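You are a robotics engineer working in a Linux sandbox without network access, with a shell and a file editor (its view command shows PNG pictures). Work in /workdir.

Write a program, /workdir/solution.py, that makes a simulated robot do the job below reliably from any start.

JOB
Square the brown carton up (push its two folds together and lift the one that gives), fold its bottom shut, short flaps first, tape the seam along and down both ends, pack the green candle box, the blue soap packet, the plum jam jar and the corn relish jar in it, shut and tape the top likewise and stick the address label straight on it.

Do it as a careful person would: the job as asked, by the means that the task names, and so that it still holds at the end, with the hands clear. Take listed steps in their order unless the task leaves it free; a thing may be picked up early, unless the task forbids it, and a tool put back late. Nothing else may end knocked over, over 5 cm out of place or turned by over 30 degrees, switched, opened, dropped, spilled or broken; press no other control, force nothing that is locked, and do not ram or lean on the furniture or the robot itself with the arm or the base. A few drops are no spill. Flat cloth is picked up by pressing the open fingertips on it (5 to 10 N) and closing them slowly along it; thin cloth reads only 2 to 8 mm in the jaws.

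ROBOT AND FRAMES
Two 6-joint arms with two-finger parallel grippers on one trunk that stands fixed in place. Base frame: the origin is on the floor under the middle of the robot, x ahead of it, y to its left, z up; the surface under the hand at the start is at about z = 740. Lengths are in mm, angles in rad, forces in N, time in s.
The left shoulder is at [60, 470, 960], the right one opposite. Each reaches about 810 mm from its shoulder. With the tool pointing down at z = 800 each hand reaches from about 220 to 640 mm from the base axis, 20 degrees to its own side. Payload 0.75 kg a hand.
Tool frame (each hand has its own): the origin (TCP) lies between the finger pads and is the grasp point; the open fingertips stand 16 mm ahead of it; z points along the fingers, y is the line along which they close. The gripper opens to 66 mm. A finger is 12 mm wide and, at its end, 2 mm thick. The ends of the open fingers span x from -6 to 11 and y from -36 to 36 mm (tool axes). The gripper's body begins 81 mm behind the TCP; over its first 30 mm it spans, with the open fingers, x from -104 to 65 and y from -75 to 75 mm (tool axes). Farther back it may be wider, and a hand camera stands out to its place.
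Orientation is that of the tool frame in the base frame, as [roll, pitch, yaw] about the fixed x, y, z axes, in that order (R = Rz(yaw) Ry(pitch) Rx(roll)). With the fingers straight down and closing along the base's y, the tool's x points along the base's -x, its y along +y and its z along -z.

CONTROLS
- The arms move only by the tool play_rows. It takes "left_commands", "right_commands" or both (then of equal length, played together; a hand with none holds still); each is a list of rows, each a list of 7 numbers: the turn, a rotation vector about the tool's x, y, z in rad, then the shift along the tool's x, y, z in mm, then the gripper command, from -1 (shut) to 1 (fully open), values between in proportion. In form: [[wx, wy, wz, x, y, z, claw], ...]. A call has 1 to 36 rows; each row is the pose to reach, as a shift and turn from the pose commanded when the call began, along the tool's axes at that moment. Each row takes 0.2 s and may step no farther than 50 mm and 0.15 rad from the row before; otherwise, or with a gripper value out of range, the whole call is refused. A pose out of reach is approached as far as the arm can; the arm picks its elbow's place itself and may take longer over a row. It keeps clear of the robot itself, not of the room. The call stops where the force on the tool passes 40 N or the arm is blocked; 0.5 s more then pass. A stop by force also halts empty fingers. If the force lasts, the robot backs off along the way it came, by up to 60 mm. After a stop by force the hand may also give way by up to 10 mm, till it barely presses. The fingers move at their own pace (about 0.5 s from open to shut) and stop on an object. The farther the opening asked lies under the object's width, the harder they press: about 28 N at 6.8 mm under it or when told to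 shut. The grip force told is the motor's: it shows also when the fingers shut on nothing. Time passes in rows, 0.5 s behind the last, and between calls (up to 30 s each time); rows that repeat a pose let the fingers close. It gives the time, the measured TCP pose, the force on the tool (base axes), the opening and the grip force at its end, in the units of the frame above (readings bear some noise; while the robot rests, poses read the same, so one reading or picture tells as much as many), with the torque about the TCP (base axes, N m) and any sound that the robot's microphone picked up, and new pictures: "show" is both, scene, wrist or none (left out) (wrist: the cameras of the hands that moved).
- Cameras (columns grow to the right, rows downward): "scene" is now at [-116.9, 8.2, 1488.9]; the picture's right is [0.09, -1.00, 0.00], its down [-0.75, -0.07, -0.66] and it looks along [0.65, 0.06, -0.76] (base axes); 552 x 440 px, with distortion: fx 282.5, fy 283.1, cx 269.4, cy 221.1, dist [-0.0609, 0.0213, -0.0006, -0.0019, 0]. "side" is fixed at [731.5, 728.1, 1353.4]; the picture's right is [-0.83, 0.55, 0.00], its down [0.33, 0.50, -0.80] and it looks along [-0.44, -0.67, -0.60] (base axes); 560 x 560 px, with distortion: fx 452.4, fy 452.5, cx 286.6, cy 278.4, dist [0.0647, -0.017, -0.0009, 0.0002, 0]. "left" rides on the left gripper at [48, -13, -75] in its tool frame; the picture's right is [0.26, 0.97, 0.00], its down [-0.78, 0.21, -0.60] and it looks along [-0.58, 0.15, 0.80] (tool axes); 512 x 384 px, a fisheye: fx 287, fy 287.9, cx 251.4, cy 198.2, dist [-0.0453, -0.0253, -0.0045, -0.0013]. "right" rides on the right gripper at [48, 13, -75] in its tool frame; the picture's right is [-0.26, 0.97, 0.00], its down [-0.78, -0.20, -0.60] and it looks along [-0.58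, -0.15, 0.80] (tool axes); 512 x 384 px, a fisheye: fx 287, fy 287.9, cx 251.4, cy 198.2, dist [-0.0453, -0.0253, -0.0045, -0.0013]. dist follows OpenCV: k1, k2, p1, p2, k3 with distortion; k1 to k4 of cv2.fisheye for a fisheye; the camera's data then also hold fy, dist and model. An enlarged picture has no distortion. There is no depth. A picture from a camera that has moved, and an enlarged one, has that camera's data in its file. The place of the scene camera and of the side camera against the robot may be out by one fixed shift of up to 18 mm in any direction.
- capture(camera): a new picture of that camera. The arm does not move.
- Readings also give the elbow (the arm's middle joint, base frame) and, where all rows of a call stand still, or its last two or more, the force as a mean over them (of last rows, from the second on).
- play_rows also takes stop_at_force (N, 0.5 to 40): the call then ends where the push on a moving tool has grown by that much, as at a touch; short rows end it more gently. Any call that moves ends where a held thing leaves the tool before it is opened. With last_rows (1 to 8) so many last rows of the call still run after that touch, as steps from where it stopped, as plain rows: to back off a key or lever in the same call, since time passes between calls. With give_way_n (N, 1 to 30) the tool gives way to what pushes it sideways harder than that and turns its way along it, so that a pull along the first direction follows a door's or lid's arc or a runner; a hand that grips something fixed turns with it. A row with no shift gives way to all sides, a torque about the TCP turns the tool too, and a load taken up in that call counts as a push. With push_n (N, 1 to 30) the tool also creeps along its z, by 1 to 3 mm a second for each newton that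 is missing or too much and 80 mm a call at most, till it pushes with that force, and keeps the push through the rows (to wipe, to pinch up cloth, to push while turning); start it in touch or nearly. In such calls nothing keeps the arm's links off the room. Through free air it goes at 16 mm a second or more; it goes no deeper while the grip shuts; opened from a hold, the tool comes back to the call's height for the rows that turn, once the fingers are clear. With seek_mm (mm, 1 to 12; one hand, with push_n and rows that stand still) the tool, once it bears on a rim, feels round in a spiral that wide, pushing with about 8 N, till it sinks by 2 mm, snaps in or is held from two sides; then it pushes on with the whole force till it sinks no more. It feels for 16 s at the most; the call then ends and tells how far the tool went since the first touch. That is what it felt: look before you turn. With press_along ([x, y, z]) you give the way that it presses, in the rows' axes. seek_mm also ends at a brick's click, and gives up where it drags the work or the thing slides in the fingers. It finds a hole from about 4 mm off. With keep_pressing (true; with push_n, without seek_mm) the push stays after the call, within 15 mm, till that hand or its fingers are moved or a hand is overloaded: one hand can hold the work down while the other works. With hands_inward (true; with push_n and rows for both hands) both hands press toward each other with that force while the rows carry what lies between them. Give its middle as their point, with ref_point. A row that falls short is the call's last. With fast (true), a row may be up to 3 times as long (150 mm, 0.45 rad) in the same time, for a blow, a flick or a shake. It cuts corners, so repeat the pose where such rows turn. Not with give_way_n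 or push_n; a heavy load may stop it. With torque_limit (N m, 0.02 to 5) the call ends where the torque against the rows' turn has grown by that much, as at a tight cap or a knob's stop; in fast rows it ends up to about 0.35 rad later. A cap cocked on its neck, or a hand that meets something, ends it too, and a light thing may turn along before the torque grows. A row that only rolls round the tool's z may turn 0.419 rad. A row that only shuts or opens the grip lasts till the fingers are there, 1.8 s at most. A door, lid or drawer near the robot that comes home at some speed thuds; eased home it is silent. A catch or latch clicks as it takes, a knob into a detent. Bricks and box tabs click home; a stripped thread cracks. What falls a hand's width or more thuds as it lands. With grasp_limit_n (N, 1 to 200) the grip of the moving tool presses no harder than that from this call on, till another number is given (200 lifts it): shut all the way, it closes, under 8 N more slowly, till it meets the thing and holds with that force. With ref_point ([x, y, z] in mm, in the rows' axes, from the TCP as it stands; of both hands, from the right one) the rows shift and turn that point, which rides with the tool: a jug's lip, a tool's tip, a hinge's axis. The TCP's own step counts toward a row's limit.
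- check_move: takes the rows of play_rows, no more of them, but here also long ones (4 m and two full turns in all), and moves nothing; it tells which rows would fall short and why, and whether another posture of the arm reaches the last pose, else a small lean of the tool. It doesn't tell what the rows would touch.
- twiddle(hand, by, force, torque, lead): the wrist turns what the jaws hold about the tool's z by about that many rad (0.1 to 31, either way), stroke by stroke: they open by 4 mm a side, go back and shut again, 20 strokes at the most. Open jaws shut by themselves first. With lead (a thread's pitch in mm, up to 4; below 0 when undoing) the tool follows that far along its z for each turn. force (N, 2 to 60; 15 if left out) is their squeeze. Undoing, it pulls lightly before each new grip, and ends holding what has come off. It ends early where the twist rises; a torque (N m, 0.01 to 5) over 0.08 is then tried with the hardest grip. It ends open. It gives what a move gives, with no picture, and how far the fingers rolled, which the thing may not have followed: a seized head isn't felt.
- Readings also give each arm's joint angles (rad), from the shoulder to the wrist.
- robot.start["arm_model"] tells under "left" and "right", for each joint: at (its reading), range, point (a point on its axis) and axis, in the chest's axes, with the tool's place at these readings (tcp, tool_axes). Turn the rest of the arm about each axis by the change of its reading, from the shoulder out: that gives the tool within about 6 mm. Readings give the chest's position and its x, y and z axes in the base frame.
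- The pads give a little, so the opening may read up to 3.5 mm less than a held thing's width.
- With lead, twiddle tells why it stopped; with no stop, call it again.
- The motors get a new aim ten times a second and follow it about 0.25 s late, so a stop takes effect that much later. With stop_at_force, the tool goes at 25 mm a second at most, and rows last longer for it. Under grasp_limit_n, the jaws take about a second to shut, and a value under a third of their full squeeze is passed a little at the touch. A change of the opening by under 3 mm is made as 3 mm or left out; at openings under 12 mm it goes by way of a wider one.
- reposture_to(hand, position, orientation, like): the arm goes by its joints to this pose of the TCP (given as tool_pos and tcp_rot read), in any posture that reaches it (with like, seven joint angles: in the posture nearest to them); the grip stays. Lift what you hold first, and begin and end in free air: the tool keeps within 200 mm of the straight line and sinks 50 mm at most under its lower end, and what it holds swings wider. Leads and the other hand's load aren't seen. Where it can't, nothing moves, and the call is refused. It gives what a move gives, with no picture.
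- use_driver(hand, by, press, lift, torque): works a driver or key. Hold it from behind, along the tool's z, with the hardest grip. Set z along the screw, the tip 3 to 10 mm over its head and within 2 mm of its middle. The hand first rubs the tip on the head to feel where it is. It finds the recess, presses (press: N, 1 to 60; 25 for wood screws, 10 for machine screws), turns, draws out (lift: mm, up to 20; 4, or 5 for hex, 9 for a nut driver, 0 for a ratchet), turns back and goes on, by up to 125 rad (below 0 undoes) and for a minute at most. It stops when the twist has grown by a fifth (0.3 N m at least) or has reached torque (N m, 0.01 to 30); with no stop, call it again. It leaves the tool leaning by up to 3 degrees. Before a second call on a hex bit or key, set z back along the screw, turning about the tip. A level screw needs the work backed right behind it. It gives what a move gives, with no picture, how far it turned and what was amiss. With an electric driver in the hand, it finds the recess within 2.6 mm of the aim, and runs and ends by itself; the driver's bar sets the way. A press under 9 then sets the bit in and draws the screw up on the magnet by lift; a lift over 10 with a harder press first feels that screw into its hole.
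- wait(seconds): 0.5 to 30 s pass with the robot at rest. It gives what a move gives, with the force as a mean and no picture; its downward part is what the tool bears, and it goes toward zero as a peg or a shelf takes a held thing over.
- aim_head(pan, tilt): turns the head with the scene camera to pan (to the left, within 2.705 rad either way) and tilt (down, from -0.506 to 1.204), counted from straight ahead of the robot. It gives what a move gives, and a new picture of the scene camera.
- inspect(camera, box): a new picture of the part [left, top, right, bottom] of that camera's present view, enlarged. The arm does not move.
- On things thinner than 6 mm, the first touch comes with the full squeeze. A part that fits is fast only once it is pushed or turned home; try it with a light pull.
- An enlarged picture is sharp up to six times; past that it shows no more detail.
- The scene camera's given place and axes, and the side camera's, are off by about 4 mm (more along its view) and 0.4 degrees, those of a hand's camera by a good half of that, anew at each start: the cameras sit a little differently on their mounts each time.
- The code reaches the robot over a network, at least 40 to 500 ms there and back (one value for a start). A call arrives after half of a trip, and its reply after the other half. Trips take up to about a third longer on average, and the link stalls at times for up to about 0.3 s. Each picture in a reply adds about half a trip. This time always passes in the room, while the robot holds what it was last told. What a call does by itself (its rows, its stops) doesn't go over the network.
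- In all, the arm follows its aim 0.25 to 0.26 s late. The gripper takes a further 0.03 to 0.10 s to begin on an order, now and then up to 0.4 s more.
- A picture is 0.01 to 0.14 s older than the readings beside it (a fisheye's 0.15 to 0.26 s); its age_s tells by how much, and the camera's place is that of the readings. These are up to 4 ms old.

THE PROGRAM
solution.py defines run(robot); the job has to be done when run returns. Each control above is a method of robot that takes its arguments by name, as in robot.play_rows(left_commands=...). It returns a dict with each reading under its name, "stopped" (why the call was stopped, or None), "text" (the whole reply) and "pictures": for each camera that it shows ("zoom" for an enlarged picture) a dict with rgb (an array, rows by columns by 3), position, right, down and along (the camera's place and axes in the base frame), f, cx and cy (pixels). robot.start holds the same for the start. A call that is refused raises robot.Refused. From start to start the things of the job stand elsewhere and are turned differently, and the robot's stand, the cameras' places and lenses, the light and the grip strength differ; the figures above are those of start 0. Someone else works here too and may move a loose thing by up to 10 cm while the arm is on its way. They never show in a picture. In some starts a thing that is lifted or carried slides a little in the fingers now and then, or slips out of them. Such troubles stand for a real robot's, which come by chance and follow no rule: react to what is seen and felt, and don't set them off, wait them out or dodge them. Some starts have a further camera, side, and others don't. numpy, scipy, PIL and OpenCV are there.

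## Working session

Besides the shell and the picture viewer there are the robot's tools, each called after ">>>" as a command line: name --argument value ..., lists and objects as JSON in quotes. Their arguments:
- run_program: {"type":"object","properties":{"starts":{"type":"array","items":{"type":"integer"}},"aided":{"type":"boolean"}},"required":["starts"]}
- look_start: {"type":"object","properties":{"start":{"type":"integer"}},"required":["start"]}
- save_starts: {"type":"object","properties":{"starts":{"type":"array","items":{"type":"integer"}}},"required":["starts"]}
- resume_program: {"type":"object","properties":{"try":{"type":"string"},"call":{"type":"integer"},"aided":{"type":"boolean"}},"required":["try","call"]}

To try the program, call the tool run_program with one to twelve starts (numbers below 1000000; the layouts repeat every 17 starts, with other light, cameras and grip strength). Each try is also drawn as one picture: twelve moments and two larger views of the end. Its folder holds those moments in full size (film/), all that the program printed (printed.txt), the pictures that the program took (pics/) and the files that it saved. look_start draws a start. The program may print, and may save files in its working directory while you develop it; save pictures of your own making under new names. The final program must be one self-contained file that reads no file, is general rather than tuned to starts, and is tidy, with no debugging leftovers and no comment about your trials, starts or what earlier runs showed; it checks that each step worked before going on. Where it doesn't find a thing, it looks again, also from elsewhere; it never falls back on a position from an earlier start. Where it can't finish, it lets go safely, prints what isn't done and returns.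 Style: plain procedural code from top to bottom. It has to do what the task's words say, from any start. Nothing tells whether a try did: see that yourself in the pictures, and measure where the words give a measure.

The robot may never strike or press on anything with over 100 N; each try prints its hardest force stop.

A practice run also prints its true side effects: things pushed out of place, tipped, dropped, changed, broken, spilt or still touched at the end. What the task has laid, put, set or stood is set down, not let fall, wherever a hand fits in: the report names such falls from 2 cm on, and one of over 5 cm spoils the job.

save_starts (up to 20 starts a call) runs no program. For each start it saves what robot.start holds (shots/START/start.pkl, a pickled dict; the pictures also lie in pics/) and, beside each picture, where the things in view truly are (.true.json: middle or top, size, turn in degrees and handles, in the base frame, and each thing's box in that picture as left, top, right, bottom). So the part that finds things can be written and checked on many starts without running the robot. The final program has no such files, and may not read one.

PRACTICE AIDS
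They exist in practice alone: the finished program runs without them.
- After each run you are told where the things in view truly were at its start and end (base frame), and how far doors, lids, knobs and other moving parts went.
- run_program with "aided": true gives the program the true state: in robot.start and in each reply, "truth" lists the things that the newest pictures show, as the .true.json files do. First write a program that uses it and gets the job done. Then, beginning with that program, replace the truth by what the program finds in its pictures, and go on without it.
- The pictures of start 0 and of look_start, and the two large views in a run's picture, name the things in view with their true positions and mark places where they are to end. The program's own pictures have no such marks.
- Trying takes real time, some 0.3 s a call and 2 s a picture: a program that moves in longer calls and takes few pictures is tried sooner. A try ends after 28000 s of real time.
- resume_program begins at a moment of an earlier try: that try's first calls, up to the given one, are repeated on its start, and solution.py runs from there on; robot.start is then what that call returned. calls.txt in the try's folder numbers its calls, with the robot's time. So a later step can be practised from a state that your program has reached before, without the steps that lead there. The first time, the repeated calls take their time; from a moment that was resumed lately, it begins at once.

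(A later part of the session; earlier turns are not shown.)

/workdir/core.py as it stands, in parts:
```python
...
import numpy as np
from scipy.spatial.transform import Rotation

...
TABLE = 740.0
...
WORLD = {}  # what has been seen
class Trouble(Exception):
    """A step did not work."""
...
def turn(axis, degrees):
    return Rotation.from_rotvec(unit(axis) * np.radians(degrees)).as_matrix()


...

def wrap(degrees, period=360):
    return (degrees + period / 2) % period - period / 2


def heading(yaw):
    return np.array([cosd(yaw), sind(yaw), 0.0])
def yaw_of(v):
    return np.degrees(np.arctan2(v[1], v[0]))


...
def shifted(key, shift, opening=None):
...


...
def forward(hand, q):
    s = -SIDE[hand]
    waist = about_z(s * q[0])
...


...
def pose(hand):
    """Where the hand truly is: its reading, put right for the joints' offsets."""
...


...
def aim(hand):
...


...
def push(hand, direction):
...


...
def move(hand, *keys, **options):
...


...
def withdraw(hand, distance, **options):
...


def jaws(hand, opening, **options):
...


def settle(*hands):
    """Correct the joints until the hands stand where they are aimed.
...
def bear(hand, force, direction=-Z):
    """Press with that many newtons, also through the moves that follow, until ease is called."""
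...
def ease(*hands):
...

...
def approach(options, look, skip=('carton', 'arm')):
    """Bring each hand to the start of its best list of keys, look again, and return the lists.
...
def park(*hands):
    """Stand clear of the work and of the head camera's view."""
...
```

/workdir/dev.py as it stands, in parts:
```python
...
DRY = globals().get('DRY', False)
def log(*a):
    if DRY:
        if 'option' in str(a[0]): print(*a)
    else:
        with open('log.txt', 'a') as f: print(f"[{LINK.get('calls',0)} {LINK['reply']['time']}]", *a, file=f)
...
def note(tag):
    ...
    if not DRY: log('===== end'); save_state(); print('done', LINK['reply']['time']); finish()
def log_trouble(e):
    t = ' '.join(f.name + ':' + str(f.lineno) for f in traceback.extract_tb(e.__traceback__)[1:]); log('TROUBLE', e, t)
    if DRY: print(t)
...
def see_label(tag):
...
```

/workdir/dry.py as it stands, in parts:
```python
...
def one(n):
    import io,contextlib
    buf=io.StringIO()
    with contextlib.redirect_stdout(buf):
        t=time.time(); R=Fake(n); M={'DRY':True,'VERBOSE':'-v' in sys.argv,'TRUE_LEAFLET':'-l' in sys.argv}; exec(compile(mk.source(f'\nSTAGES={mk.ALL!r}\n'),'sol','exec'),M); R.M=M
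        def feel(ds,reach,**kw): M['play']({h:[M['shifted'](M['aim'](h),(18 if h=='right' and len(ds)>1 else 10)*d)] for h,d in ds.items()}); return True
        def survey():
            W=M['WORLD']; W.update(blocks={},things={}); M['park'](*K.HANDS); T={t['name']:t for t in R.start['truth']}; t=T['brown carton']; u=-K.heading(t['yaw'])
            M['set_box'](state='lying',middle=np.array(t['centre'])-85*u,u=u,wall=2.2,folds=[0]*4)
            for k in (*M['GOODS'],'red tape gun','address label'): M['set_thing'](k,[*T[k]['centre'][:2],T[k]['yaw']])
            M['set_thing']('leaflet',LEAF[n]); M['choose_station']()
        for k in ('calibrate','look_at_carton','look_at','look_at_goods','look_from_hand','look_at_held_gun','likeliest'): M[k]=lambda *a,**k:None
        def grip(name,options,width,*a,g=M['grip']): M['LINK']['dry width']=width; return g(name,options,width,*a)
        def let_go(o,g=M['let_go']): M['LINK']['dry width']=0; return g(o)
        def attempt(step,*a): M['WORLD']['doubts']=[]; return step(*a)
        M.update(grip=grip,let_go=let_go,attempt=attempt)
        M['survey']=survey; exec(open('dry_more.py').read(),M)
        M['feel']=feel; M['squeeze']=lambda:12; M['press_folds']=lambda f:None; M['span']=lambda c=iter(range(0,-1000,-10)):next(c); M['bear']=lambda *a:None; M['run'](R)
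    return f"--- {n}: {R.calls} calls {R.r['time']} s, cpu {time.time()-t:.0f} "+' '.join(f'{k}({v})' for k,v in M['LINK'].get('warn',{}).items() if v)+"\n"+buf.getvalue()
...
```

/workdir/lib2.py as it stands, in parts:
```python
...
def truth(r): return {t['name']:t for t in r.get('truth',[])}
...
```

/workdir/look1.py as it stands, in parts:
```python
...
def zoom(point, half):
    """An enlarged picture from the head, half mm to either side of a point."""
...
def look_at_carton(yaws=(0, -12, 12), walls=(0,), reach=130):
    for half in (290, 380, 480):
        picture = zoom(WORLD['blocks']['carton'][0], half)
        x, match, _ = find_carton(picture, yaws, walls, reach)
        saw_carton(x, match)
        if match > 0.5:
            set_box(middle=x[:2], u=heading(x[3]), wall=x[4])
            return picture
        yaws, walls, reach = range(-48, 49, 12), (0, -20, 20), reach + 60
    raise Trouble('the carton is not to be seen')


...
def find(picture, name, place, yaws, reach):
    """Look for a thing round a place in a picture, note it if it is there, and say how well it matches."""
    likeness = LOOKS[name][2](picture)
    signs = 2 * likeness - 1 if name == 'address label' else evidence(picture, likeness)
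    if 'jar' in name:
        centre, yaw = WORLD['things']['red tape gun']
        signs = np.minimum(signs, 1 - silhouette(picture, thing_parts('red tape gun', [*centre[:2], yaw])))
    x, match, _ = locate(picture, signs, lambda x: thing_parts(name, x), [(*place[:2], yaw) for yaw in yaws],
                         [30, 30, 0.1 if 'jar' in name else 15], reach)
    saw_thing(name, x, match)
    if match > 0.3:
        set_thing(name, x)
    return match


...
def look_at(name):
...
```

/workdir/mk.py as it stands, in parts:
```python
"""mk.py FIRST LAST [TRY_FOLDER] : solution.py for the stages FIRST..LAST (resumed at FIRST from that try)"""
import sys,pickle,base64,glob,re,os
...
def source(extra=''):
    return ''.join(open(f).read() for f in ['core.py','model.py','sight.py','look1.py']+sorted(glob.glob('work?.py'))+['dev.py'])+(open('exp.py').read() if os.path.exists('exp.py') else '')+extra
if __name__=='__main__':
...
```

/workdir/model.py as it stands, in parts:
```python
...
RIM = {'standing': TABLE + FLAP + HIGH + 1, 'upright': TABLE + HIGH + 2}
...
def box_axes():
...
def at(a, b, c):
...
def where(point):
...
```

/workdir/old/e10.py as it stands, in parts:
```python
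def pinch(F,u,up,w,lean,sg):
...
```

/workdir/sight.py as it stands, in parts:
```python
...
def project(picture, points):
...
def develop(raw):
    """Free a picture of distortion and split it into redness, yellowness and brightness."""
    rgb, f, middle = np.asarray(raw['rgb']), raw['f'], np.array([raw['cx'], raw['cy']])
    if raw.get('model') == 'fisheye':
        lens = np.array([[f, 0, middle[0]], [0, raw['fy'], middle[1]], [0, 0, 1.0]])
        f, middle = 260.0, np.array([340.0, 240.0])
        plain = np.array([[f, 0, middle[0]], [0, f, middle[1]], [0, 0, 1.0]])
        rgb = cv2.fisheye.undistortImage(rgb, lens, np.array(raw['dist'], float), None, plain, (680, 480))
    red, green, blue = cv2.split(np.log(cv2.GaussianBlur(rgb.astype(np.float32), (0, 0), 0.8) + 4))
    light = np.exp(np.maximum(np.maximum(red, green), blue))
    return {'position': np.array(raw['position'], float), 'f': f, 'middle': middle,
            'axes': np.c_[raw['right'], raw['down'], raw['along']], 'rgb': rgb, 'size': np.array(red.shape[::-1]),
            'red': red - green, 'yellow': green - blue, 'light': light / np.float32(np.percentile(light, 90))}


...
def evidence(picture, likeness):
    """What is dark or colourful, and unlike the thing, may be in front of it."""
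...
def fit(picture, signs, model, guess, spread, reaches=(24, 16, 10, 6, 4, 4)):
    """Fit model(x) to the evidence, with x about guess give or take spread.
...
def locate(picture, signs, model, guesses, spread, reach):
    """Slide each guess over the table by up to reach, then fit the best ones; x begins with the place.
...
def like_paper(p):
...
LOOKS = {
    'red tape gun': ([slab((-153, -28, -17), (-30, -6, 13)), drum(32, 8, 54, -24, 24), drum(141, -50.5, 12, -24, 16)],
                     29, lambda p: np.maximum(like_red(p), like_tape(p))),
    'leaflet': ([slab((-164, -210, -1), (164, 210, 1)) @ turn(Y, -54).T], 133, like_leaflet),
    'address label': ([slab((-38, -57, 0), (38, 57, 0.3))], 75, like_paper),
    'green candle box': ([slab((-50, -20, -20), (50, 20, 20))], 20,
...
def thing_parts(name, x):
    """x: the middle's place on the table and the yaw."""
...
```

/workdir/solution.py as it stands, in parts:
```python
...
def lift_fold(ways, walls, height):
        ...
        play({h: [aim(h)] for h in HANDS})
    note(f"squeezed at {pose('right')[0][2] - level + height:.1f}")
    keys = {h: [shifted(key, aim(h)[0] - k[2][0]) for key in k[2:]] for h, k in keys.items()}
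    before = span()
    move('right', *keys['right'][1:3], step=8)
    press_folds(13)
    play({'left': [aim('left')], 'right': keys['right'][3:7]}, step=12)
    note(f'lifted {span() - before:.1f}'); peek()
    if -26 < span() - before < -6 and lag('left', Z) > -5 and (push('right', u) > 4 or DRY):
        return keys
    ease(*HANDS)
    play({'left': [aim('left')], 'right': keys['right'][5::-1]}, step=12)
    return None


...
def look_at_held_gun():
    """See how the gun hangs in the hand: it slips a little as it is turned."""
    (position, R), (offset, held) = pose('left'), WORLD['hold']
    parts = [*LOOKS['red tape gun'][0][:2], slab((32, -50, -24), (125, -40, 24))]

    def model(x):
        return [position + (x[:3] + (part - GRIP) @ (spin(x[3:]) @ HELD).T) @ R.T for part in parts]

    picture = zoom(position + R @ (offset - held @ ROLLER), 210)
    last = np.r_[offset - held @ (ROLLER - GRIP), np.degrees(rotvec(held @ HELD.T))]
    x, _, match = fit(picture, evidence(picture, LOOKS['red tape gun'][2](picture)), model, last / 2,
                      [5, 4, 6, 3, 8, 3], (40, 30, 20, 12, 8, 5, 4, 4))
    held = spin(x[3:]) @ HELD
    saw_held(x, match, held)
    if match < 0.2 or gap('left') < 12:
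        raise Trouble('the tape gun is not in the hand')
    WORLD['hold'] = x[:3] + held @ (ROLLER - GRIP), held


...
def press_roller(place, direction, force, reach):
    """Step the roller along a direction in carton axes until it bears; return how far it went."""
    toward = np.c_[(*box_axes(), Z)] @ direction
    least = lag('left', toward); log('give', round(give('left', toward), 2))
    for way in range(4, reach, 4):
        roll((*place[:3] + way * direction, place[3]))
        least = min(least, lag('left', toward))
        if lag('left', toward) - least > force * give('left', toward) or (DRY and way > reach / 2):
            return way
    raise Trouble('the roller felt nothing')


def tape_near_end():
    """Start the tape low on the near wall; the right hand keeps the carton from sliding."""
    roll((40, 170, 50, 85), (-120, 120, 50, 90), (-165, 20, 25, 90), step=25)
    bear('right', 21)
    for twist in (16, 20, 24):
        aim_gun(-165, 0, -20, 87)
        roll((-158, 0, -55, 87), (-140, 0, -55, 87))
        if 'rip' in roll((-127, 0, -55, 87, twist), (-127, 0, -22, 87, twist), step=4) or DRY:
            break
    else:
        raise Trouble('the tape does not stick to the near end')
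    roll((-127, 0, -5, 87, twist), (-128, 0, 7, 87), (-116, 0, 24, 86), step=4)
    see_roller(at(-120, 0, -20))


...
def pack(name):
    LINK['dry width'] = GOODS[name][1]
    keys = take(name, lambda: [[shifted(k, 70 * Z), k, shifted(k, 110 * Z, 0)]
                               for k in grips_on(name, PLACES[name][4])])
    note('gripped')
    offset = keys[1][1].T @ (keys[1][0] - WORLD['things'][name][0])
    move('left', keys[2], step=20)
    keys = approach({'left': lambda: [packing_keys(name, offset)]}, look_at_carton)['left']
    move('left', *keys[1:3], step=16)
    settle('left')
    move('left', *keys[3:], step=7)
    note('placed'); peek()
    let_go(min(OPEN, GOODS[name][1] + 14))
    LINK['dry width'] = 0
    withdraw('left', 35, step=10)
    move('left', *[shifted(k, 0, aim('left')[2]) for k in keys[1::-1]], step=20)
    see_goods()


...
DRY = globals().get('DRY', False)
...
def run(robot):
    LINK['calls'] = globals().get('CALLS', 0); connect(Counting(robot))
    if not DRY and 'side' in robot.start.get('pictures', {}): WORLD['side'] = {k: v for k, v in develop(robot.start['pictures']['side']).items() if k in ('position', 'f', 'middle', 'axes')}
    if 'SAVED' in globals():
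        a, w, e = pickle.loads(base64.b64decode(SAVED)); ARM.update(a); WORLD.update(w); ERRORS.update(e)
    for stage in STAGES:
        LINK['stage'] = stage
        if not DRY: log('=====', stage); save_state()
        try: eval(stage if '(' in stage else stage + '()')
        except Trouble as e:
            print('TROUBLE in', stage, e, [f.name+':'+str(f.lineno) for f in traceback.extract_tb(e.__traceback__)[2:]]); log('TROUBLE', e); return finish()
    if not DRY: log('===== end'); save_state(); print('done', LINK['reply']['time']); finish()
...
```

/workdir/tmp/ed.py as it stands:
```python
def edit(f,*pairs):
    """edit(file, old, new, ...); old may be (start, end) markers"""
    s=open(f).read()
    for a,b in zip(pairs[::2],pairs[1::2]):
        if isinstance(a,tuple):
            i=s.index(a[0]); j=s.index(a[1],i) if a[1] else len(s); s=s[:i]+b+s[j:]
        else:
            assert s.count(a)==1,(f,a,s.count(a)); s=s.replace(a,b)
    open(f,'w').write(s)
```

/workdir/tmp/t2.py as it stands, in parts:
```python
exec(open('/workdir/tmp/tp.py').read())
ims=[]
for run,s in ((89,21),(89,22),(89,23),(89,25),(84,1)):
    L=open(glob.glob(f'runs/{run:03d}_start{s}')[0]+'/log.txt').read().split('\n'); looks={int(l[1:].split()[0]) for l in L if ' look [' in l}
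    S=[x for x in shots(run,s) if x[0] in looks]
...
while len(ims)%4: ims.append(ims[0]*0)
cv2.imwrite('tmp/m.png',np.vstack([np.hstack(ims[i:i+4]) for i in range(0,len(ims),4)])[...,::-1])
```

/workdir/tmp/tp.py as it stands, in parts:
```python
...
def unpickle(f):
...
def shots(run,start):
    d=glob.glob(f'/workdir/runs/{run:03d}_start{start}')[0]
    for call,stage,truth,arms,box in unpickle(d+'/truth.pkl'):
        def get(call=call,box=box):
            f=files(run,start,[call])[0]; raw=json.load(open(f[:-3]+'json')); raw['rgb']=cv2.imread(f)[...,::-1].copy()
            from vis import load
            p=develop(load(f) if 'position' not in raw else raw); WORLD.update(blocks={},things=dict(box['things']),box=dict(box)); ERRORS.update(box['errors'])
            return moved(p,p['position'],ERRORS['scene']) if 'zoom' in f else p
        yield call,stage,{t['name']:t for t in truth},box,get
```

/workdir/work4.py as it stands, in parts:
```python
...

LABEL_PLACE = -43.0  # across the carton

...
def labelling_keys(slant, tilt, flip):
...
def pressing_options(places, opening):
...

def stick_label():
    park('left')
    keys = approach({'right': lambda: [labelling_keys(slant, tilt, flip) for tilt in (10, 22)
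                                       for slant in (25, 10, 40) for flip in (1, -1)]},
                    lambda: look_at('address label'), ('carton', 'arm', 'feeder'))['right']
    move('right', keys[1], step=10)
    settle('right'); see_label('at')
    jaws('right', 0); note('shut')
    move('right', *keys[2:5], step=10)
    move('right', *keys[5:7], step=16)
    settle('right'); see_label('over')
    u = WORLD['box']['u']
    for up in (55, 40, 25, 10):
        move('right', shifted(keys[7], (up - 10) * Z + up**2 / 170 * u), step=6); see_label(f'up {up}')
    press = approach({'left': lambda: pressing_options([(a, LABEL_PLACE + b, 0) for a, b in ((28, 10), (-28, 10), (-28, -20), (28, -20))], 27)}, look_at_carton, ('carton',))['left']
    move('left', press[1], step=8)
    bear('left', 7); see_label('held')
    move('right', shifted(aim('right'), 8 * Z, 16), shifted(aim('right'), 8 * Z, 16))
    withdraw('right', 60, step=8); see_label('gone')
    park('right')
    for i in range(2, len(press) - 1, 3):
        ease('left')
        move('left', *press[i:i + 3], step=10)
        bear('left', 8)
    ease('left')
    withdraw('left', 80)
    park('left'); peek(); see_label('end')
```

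```bash
cd /workdir && export OMP_NUM_THREADS=1 && cat > tmp/e.py <<'E'
import sys; sys.path.insert(0,'tmp')
from ed import edit
edit('work4.py', "LABEL_PLACE = -43.0", "LABEL_PLACE = -39.0",
("def stick_label():", None), '''def label_slip(pinch):
    """See how the label has shifted and turned since it was pinched; it droops from the fingers."""
    (centre, yaw), (position, R) = WORLD['things']['address label'], pose('right')

    def model(x):
        ends = np.cumsum([-57 * Y, *[28.5 * turn(X, -share * x[3]) @ Y for share in (0, 0.7, 1.1, 1.25)]], 0)
        strips = np.array([[end + 38 * s * X for end in ends[i:i + 2] for s in (1, -1)] for i in range(4)])
        lying = centre + (strips @ turn(Z, x[2]).T + [x[0], x[1], 0]) @ turn(Z, yaw).T
        return list(position + (lying - pinch[0]) @ pinch[1] @ R.T)

    picture = zoom(np.mean(model([0, 0, 0, 24]), (0, 1)), 140)
    x, _, match = fit(picture, evidence(picture, like_paper(picture)), model, [0, 0, 0, 24], [8, 8, 8, 6],
                      (40, 30, 20, 12, 8, 5, 4, 4))
    log('   label in hand', x, round(match, 2))
    if match < 0.25:
        raise Trouble('the label is not in the fingers')
    return np.array([x[0], x[1], 0]), x[2]


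def check_label():
    picture, yaw = look_at_carton(), yaw_of(WORLD['box']['u']) - 90
    up = (RIM['upright'] + 2 - TABLE - LOOKS['address label'][1]) * Z
    x, match, _ = locate(picture, 2 * like_paper(picture) - 1, lambda x: [thing_parts('address label', x)[0] + up],
                         [(*at(0, LABEL_PLACE, 0)[:2], yaw + more) for more in (0, -15, 15)], [30, 30, 15], 40)
    log('   label on top', where(np.r_[x[:2], 0])[:2], round(x[2] - yaw, 1), round(match, 2))
    if match < 0.5 or abs(x[2] - yaw) > 8:
        raise Trouble('the label is not straight on the carton')


def stick_label():
    """The right hand lays the label down from its far end on; the left one holds it and presses it on."""
    park('left')
    keys = approach({'right': lambda: [labelling_keys(slant, tilt, flip) for tilt in (10, 22)
                                       for slant in (25, 10, 40) for flip in (1, -1)]},
                    lambda: look_at('address label'), ('carton', 'arm', 'feeder'))['right']
    planned, yaw = at(0, LABEL_PLACE, 0), yaw_of(WORLD['box']['u'])
    move('right', keys[1], step=10)
    settle('right'); see_label('at')
    jaws('right', 0); note('shut')
    move('right', *keys[2:5], step=10)
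    move('right', *keys[5:7], step=16)
    settle('right'); see_label('over')
    shift, twist = label_slip(keys[1])
    look_at_carton()
    u, n = box_axes()
    R = turn(Z, yaw_of(u) - yaw - twist)
    laid = at(0, LABEL_PLACE, 0) + R @ (keys[7][0] - planned - turn(Z, yaw - 90) @ shift), R @ keys[7][1], 0
    move('right', *[shifted(laid, (up - 10) * Z + up**2 / 170 * u) for up in (70, 55, 40, 25, 10)], step=6); see_label('up 10')
    places = [(a, LABEL_PLACE + b, 0) for a, b in ((28, 10), (-28, 10), (-28, -20), (28, -20))]
    press = approach({'left': lambda: pressing_options(places, 27)}, look_at_carton, ('carton',))['left']
    move('left', press[1], step=8)
    bear('left', 7); see_label('held')
    move('right', shifted(aim('right'), 8 * Z, 16), shifted(aim('right'), 8 * Z, 16))
    withdraw('right', 60, step=8); see_label('gone')
    park('right')
    for i in range(2, len(press) - 1, 3):
        ease('left')
        move('left', *press[i:i + 3], step=10)
        bear('left', 8)
    ease('left')
    withdraw('left', 80)
    park('left'); see_label('end')
    check_label()
''')
edit('dry.py', "'look_at_held_gun','likeliest'): M[k]=lambda *a,**k:None", "'look_at_held_gun','likeliest','check_label'): M[k]=lambda *a,**k:None\n        M['label_slip']=lambda k:(np.zeros(3),0)")
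E
python3 tmp/e.py; grep -n "label" runs/089_start23/log.txt | tail -20; grep -n "label" runs/084_start1/log.txt | tail -14
```

```text
307:[534 946.5] ===== stick_label
308:[535 947.5]    stick_label right option 8/12 margin 0.28 q4 0.99 elbow 1.40 {}
311:[543 963.7]    label [-193. -376.  -28.] -163 0 [814.0, 816.0]
314:[548 974.8]    label [ 11. -51.  61.] -90 20 [886.0, 921.0]
316:[550 976.5]    label [ 28. -51.  40.] -90 19 [866.0, 899.0]
318:[552 977.8]    label [ 21. -51.  26.] -90 19 [853.0, 886.0]
320:[554 979.1]    label [ 17. -51.  14.] -90 14 [845.0, 870.0]
322:[556 980.5]    label [ 15. -50.   9.] -90 8 [845.0, 859.0]
323:[556 980.5]    stick_label left option 1/6 margin 0.31 q4 1.00 elbow 0.63 {'arm': -12}
326:[564 989.6]    label [ 14. -53.   9.] -89 14 [845.0, 859.0]
328:[567 992.9]    label [ 14. -54.   3.] -88 3 [845.0, 848.0]
331:[577 1018.2]    label [ 14. -54.   2.] -88 0 [845.0, 846.0]
188:[570 1073.6] ===== stick_label
189:[571 1075.0]    stick_label right option 0/6 margin 0.37 q4 1.26 elbow 1.57 {}
192:[579 1092.0]    label [ -98. -315.  -28.] -130 0 [814.0, 816.0]
195:[584 1103.3]    label [ -8. -42.  56.] -90 24 [877.0, 922.0]
197:[586 1105.5]    label [ 11. -42.  35.] -90 23 [856.0, 901.0]
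199:[588 1107.3]    label [  3. -42.  23.] -90 22 [845.0, 887.0]
201:[590 1109.1]    label [ -1. -39.  15.] -90 15 [845.0, 871.0]
203:[592 1110.8]    label [ -2. -38.  10.] -90 10 [845.0, 861.0]
204:[592 1110.8]    stick_label left option 1/6 margin 0.27 q4 1.02 elbow 0.55 {'arm': -11}
207:[601 1122.7]    label [ -3. -40.  14.] -89 28 [845.0, 869.0]
209:[604 1126.7]    label [ -3. -43.   4.] -89 4 [845.0, 849.0]
213:[621 1164.2]    label [ -3. -43.   2.] -89 0 [845.0, 846.0]
```

```bash
cd /workdir && export OMP_NUM_THREADS=1 && cat > tmp/t3.py <<'E'
exec(open('/workdir/tmp/tp.py').read())
ims=[]
for run,s,c,opt,ce in ((89,23,548,(10,22,1),576),(84,1,584,(25,10,1),620)):
    A={x[0]:x[3] for x in unpickle(glob.glob(f'runs/{run:03d}_start{s}')[0]+'/truth.pkl')}
    S={x[0]:x for x in shots(run,s)}
    p=S[c][4](); zoom=lambda *a:p; pose=lambda h:forward(h,A[c][h][0])
    k=labelling_keys(*opt)[1]
    _fit=globals().get('_fit',fit)
    def fit(pic,signs,model,*a):
        r=_fit(pic,signs,model,*a); im=pic['rgb'].copy()
        for x,col in ((a[0],(0,0,255)),(r[0],(0,255,0))):
            for part in model(np.array(x,float)): cv2.polylines(im,[cv2.convexHull(project(pic,part).astype(np.int32))],True,col)
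        if len(a[0])==4: ims.extend([im,np.repeat((signs*127+127).astype(np.uint8)[...,None],3,2)])
        return r
    try: print(label_slip(k))
    except Trouble as e: print(e)
    p=S[ce][4](); look_at_carton=lambda:p; check_label()
cv2.imwrite('tmp/m.png',cv2.resize(np.hstack(ims),None,fx=.6,fy=.6)[...,::-1])
E
python3 tmp/t3.py
```

```text
   label in hand [-13.5  -5.1   0.4  18.3] 0.34
(array([-13.5,  -5.1,   0. ]), np.float64(0.38838109466433235))
   label on top [  4.7 -49.2] 2.0 0.84
   label in hand [-3.4 -3.4 11.2 24. ] 0.35
(array([-3.4, -3.4,  0. ]), np.float64(11.246411596183398))
   label on top [  0.4 -44.1] 1.3 0.91
```

View /workdir/tmp/m.png

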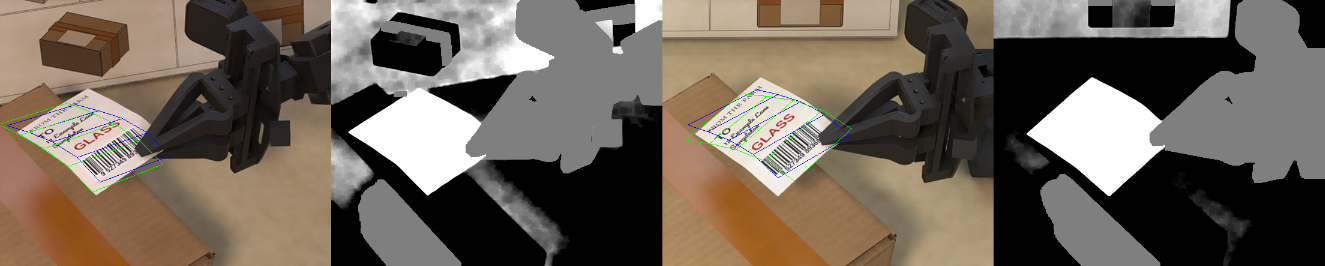

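```bash
cd /workdir && export OMP_NUM_THREADS=1 && cat > tmp/e.py <<'E'
import sys; sys.path.insert(0,'tmp')
from ed import edit
edit('work4.py', ("def label_slip(pinch):", "def check_label"), '''def label_slip(centre, yaw):
    """See how the label, which droops from the fingers, is shifted and turned from where it should be."""
    def model(x):
        ends = np.cumsum([-57 * Y, *[28.5 * turn(X, -share * x[3]) @ Y for share in (0, 0.7, 1.1, 1.25)]], 0)
        strips = np.array([[end + 38 * s * X for end in ends[i:i + 2] for s in (1, -1)] for i in range(4)])
        return list(centre + [x[0], x[1], 0] + strips @ (turn(Z, yaw + x[2]) @ turn(Y, x[4])).T)

    picture = zoom(centre, 140)
    x, _, match = fit(picture, evidence(picture, like_paper(picture)), model, [0, 0, 0, 24, -4], [8, 8, 8, 6, 2],
                      (40, 30, 20, 12, 8, 5, 4, 4))
    log('   label in hand', x, round(match, 2))
    if match < 0.3:
        raise Trouble('the label is not in the fingers')
    return np.array([x[0], x[1], 0]), x[2]


''', "label_slip(keys[1])", "label_slip(planned + 75 * Z, yaw - 90)", "turn(Z, yaw - 90) @ shift)", "shift)")
edit('dry.py', "lambda k:(np", "lambda *k:(np")
edit('tmp/t3.py', "label_slip(k)", "label_slip(at(0,-43,75),yaw_of(WORLD['box']['u'])-90)", "==4", "==5")
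E
python3 tmp/e.py; python3 tmp/t3.py
```

```text
   label in hand [ 4.7  0.4 -0.3 18.7 -4.6] 0.86
(array([4.7, 0.4, 0. ]), np.float64(-0.26634155927396747))
   label on top [  4.7 -49.2] 2.0 0.84
   label in hand [ -8.4   1.    0.6  18.2 -12.6] 0.88
(array([-8.4,  1. ,  0. ]), np.float64(0.6106075152993236))
   label on top [  0.4 -44.1] 1.3 0.91
```

View /workdir/tmp/m.png

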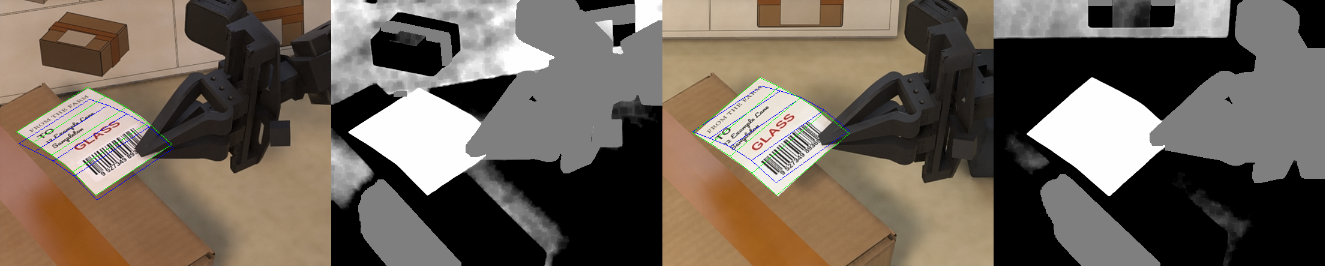

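```bash
cd /workdir && export OMP_NUM_THREADS=1 && cat > tmp/e.py <<'E'
import sys; sys.path.insert(0,'tmp')
from ed import edit
edit('work4.py', "return np.array([x[0], x[1], 0]), x[2]", "return np.append(x[:2] - np.clip(x[:2], -5, 5), 0), x[2]")
E
python3 tmp/e.py
cat > final.py <<'E'
"""final.py : writes final_solution.py (and with 'go', solution.py) without the development code"""
import re,glob,ast,sys,builtins
src=''.join(open(f).read() for f in ['core.py','model.py','sight.py','look1.py']+sorted(glob.glob('work?.py')))
DEV={'log','note','peek','check','log_trouble','saw_carton','saw_thing','saw_held','see_roller','see_goods','see_label'}
isdev=lambda n:isinstance(n,ast.Expr) and isinstance(n.value,ast.Call) and getattr(n.value.func,'id',0) in DEV
lines=src.split('\n'); cuts=[]
for n in ast.walk(ast.parse(src)):
    if isinstance(n,ast.If) and not n.orelse and all(map(isdev,n.body)): cuts.append(n)
for n in ast.walk(ast.parse(src)):
    if isdev(n) and not any(c.lineno<=n.lineno<=c.end_lineno for c in cuts if isinstance(c,ast.If)): cuts.append(n)
for n in sorted(cuts,key=lambda n:(-n.lineno,-n.col_offset)):
    a,b=lines[n.lineno-1][:n.col_offset],lines[n.end_lineno-1][n.end_col_offset:]
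    new=a.rstrip('; ')+b if a.strip() else a+b.lstrip('; ')
    lines[n.lineno-1:n.end_lineno]=[new] if new.strip() else []
s='\n'.join(lines)
for a,b in ((" and (push('right', u) > 4 or DRY)"," and push('right', u) > 4"),(" or (DRY and way > reach / 2)",""),(" or DRY",""),("not DRY and ",""),(" 'rgb': rgb,","")): s=s.replace(a,b)
T=ast.parse(s)
stored={n.id for n in ast.walk(T) if isinstance(n,ast.Name) and not isinstance(n.ctx,ast.Load)}|{n.name for n in ast.walk(T) if isinstance(n,(ast.FunctionDef,ast.ClassDef,ast.ExceptHandler))}|{n.arg for n in ast.walk(T) if isinstance(n,ast.arg)}|{'np','cv2','Rotation'}|set(dir(builtins))
used={n.id for n in ast.walk(T) if isinstance(n,ast.Name) and isinstance(n.ctx,ast.Load)}
print('undefined',used-stored); print('unused',{n for n in stored-used-set(dir(builtins)) if n and n!='_'})
print('long',[i+1 for i,l in enumerate(s.split('\n')) if len(l)>124],'lines',s.count('\n'),'semicolons',[i+1 for i,l in enumerate(s.split('\n')) if '); ' in l and '"""' not in l])
open('final_solution.py','w').write(s)
if 'go' in sys.argv: open('solution.py','w').write(s)
E
python3 final.py && python3 dry.py 0 && python3 mk.py survey stick_label && cat tmp/lg.sh
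```

```text
undefined set()
unused {'run', 'wrap'}
long [836] lines 2132 semicolons []
--- 0: 283 calls 729.6 s, cpu 9 stick_label:l(arm=-11)
   option: drag [30.4  0.   0. ]
   option: yaw 36
   option (0, 24)
   option: yaw 40
#!/bin/bash
# lg.sh RUN START [FROM_STAGE] [WIDTH]
f=$(ls -d /workdir/runs/$(printf %03d $1)_start$2*|head -1)/log.txt
sed -n "/===== ${3:-survey}/,\$p" $f | grep -v option | sed 's/np.float64//g; s/array//g; s/  */ /g; s/\[ /[/g; s/ [a-z][a-z]f=-\?0\b//g; s/z=\[740.0, 74[34].0\]//' | cut -c1-${4:-170}
```

```bash
cd /workdir && cat > tmp/e.py <<'E'
import sys; sys.path.insert(0,'tmp')
from ed import edit
w='''def wrap(degrees, period=360):
    return (degrees + period / 2) % period - period / 2


'''
edit('core.py', w, '')
edit('dev.py', 'def log(*a):', w+'def log(*a):')
E
python3 tmp/e.py; python3 mk.py survey stick_label
```

```text
(no output)
```

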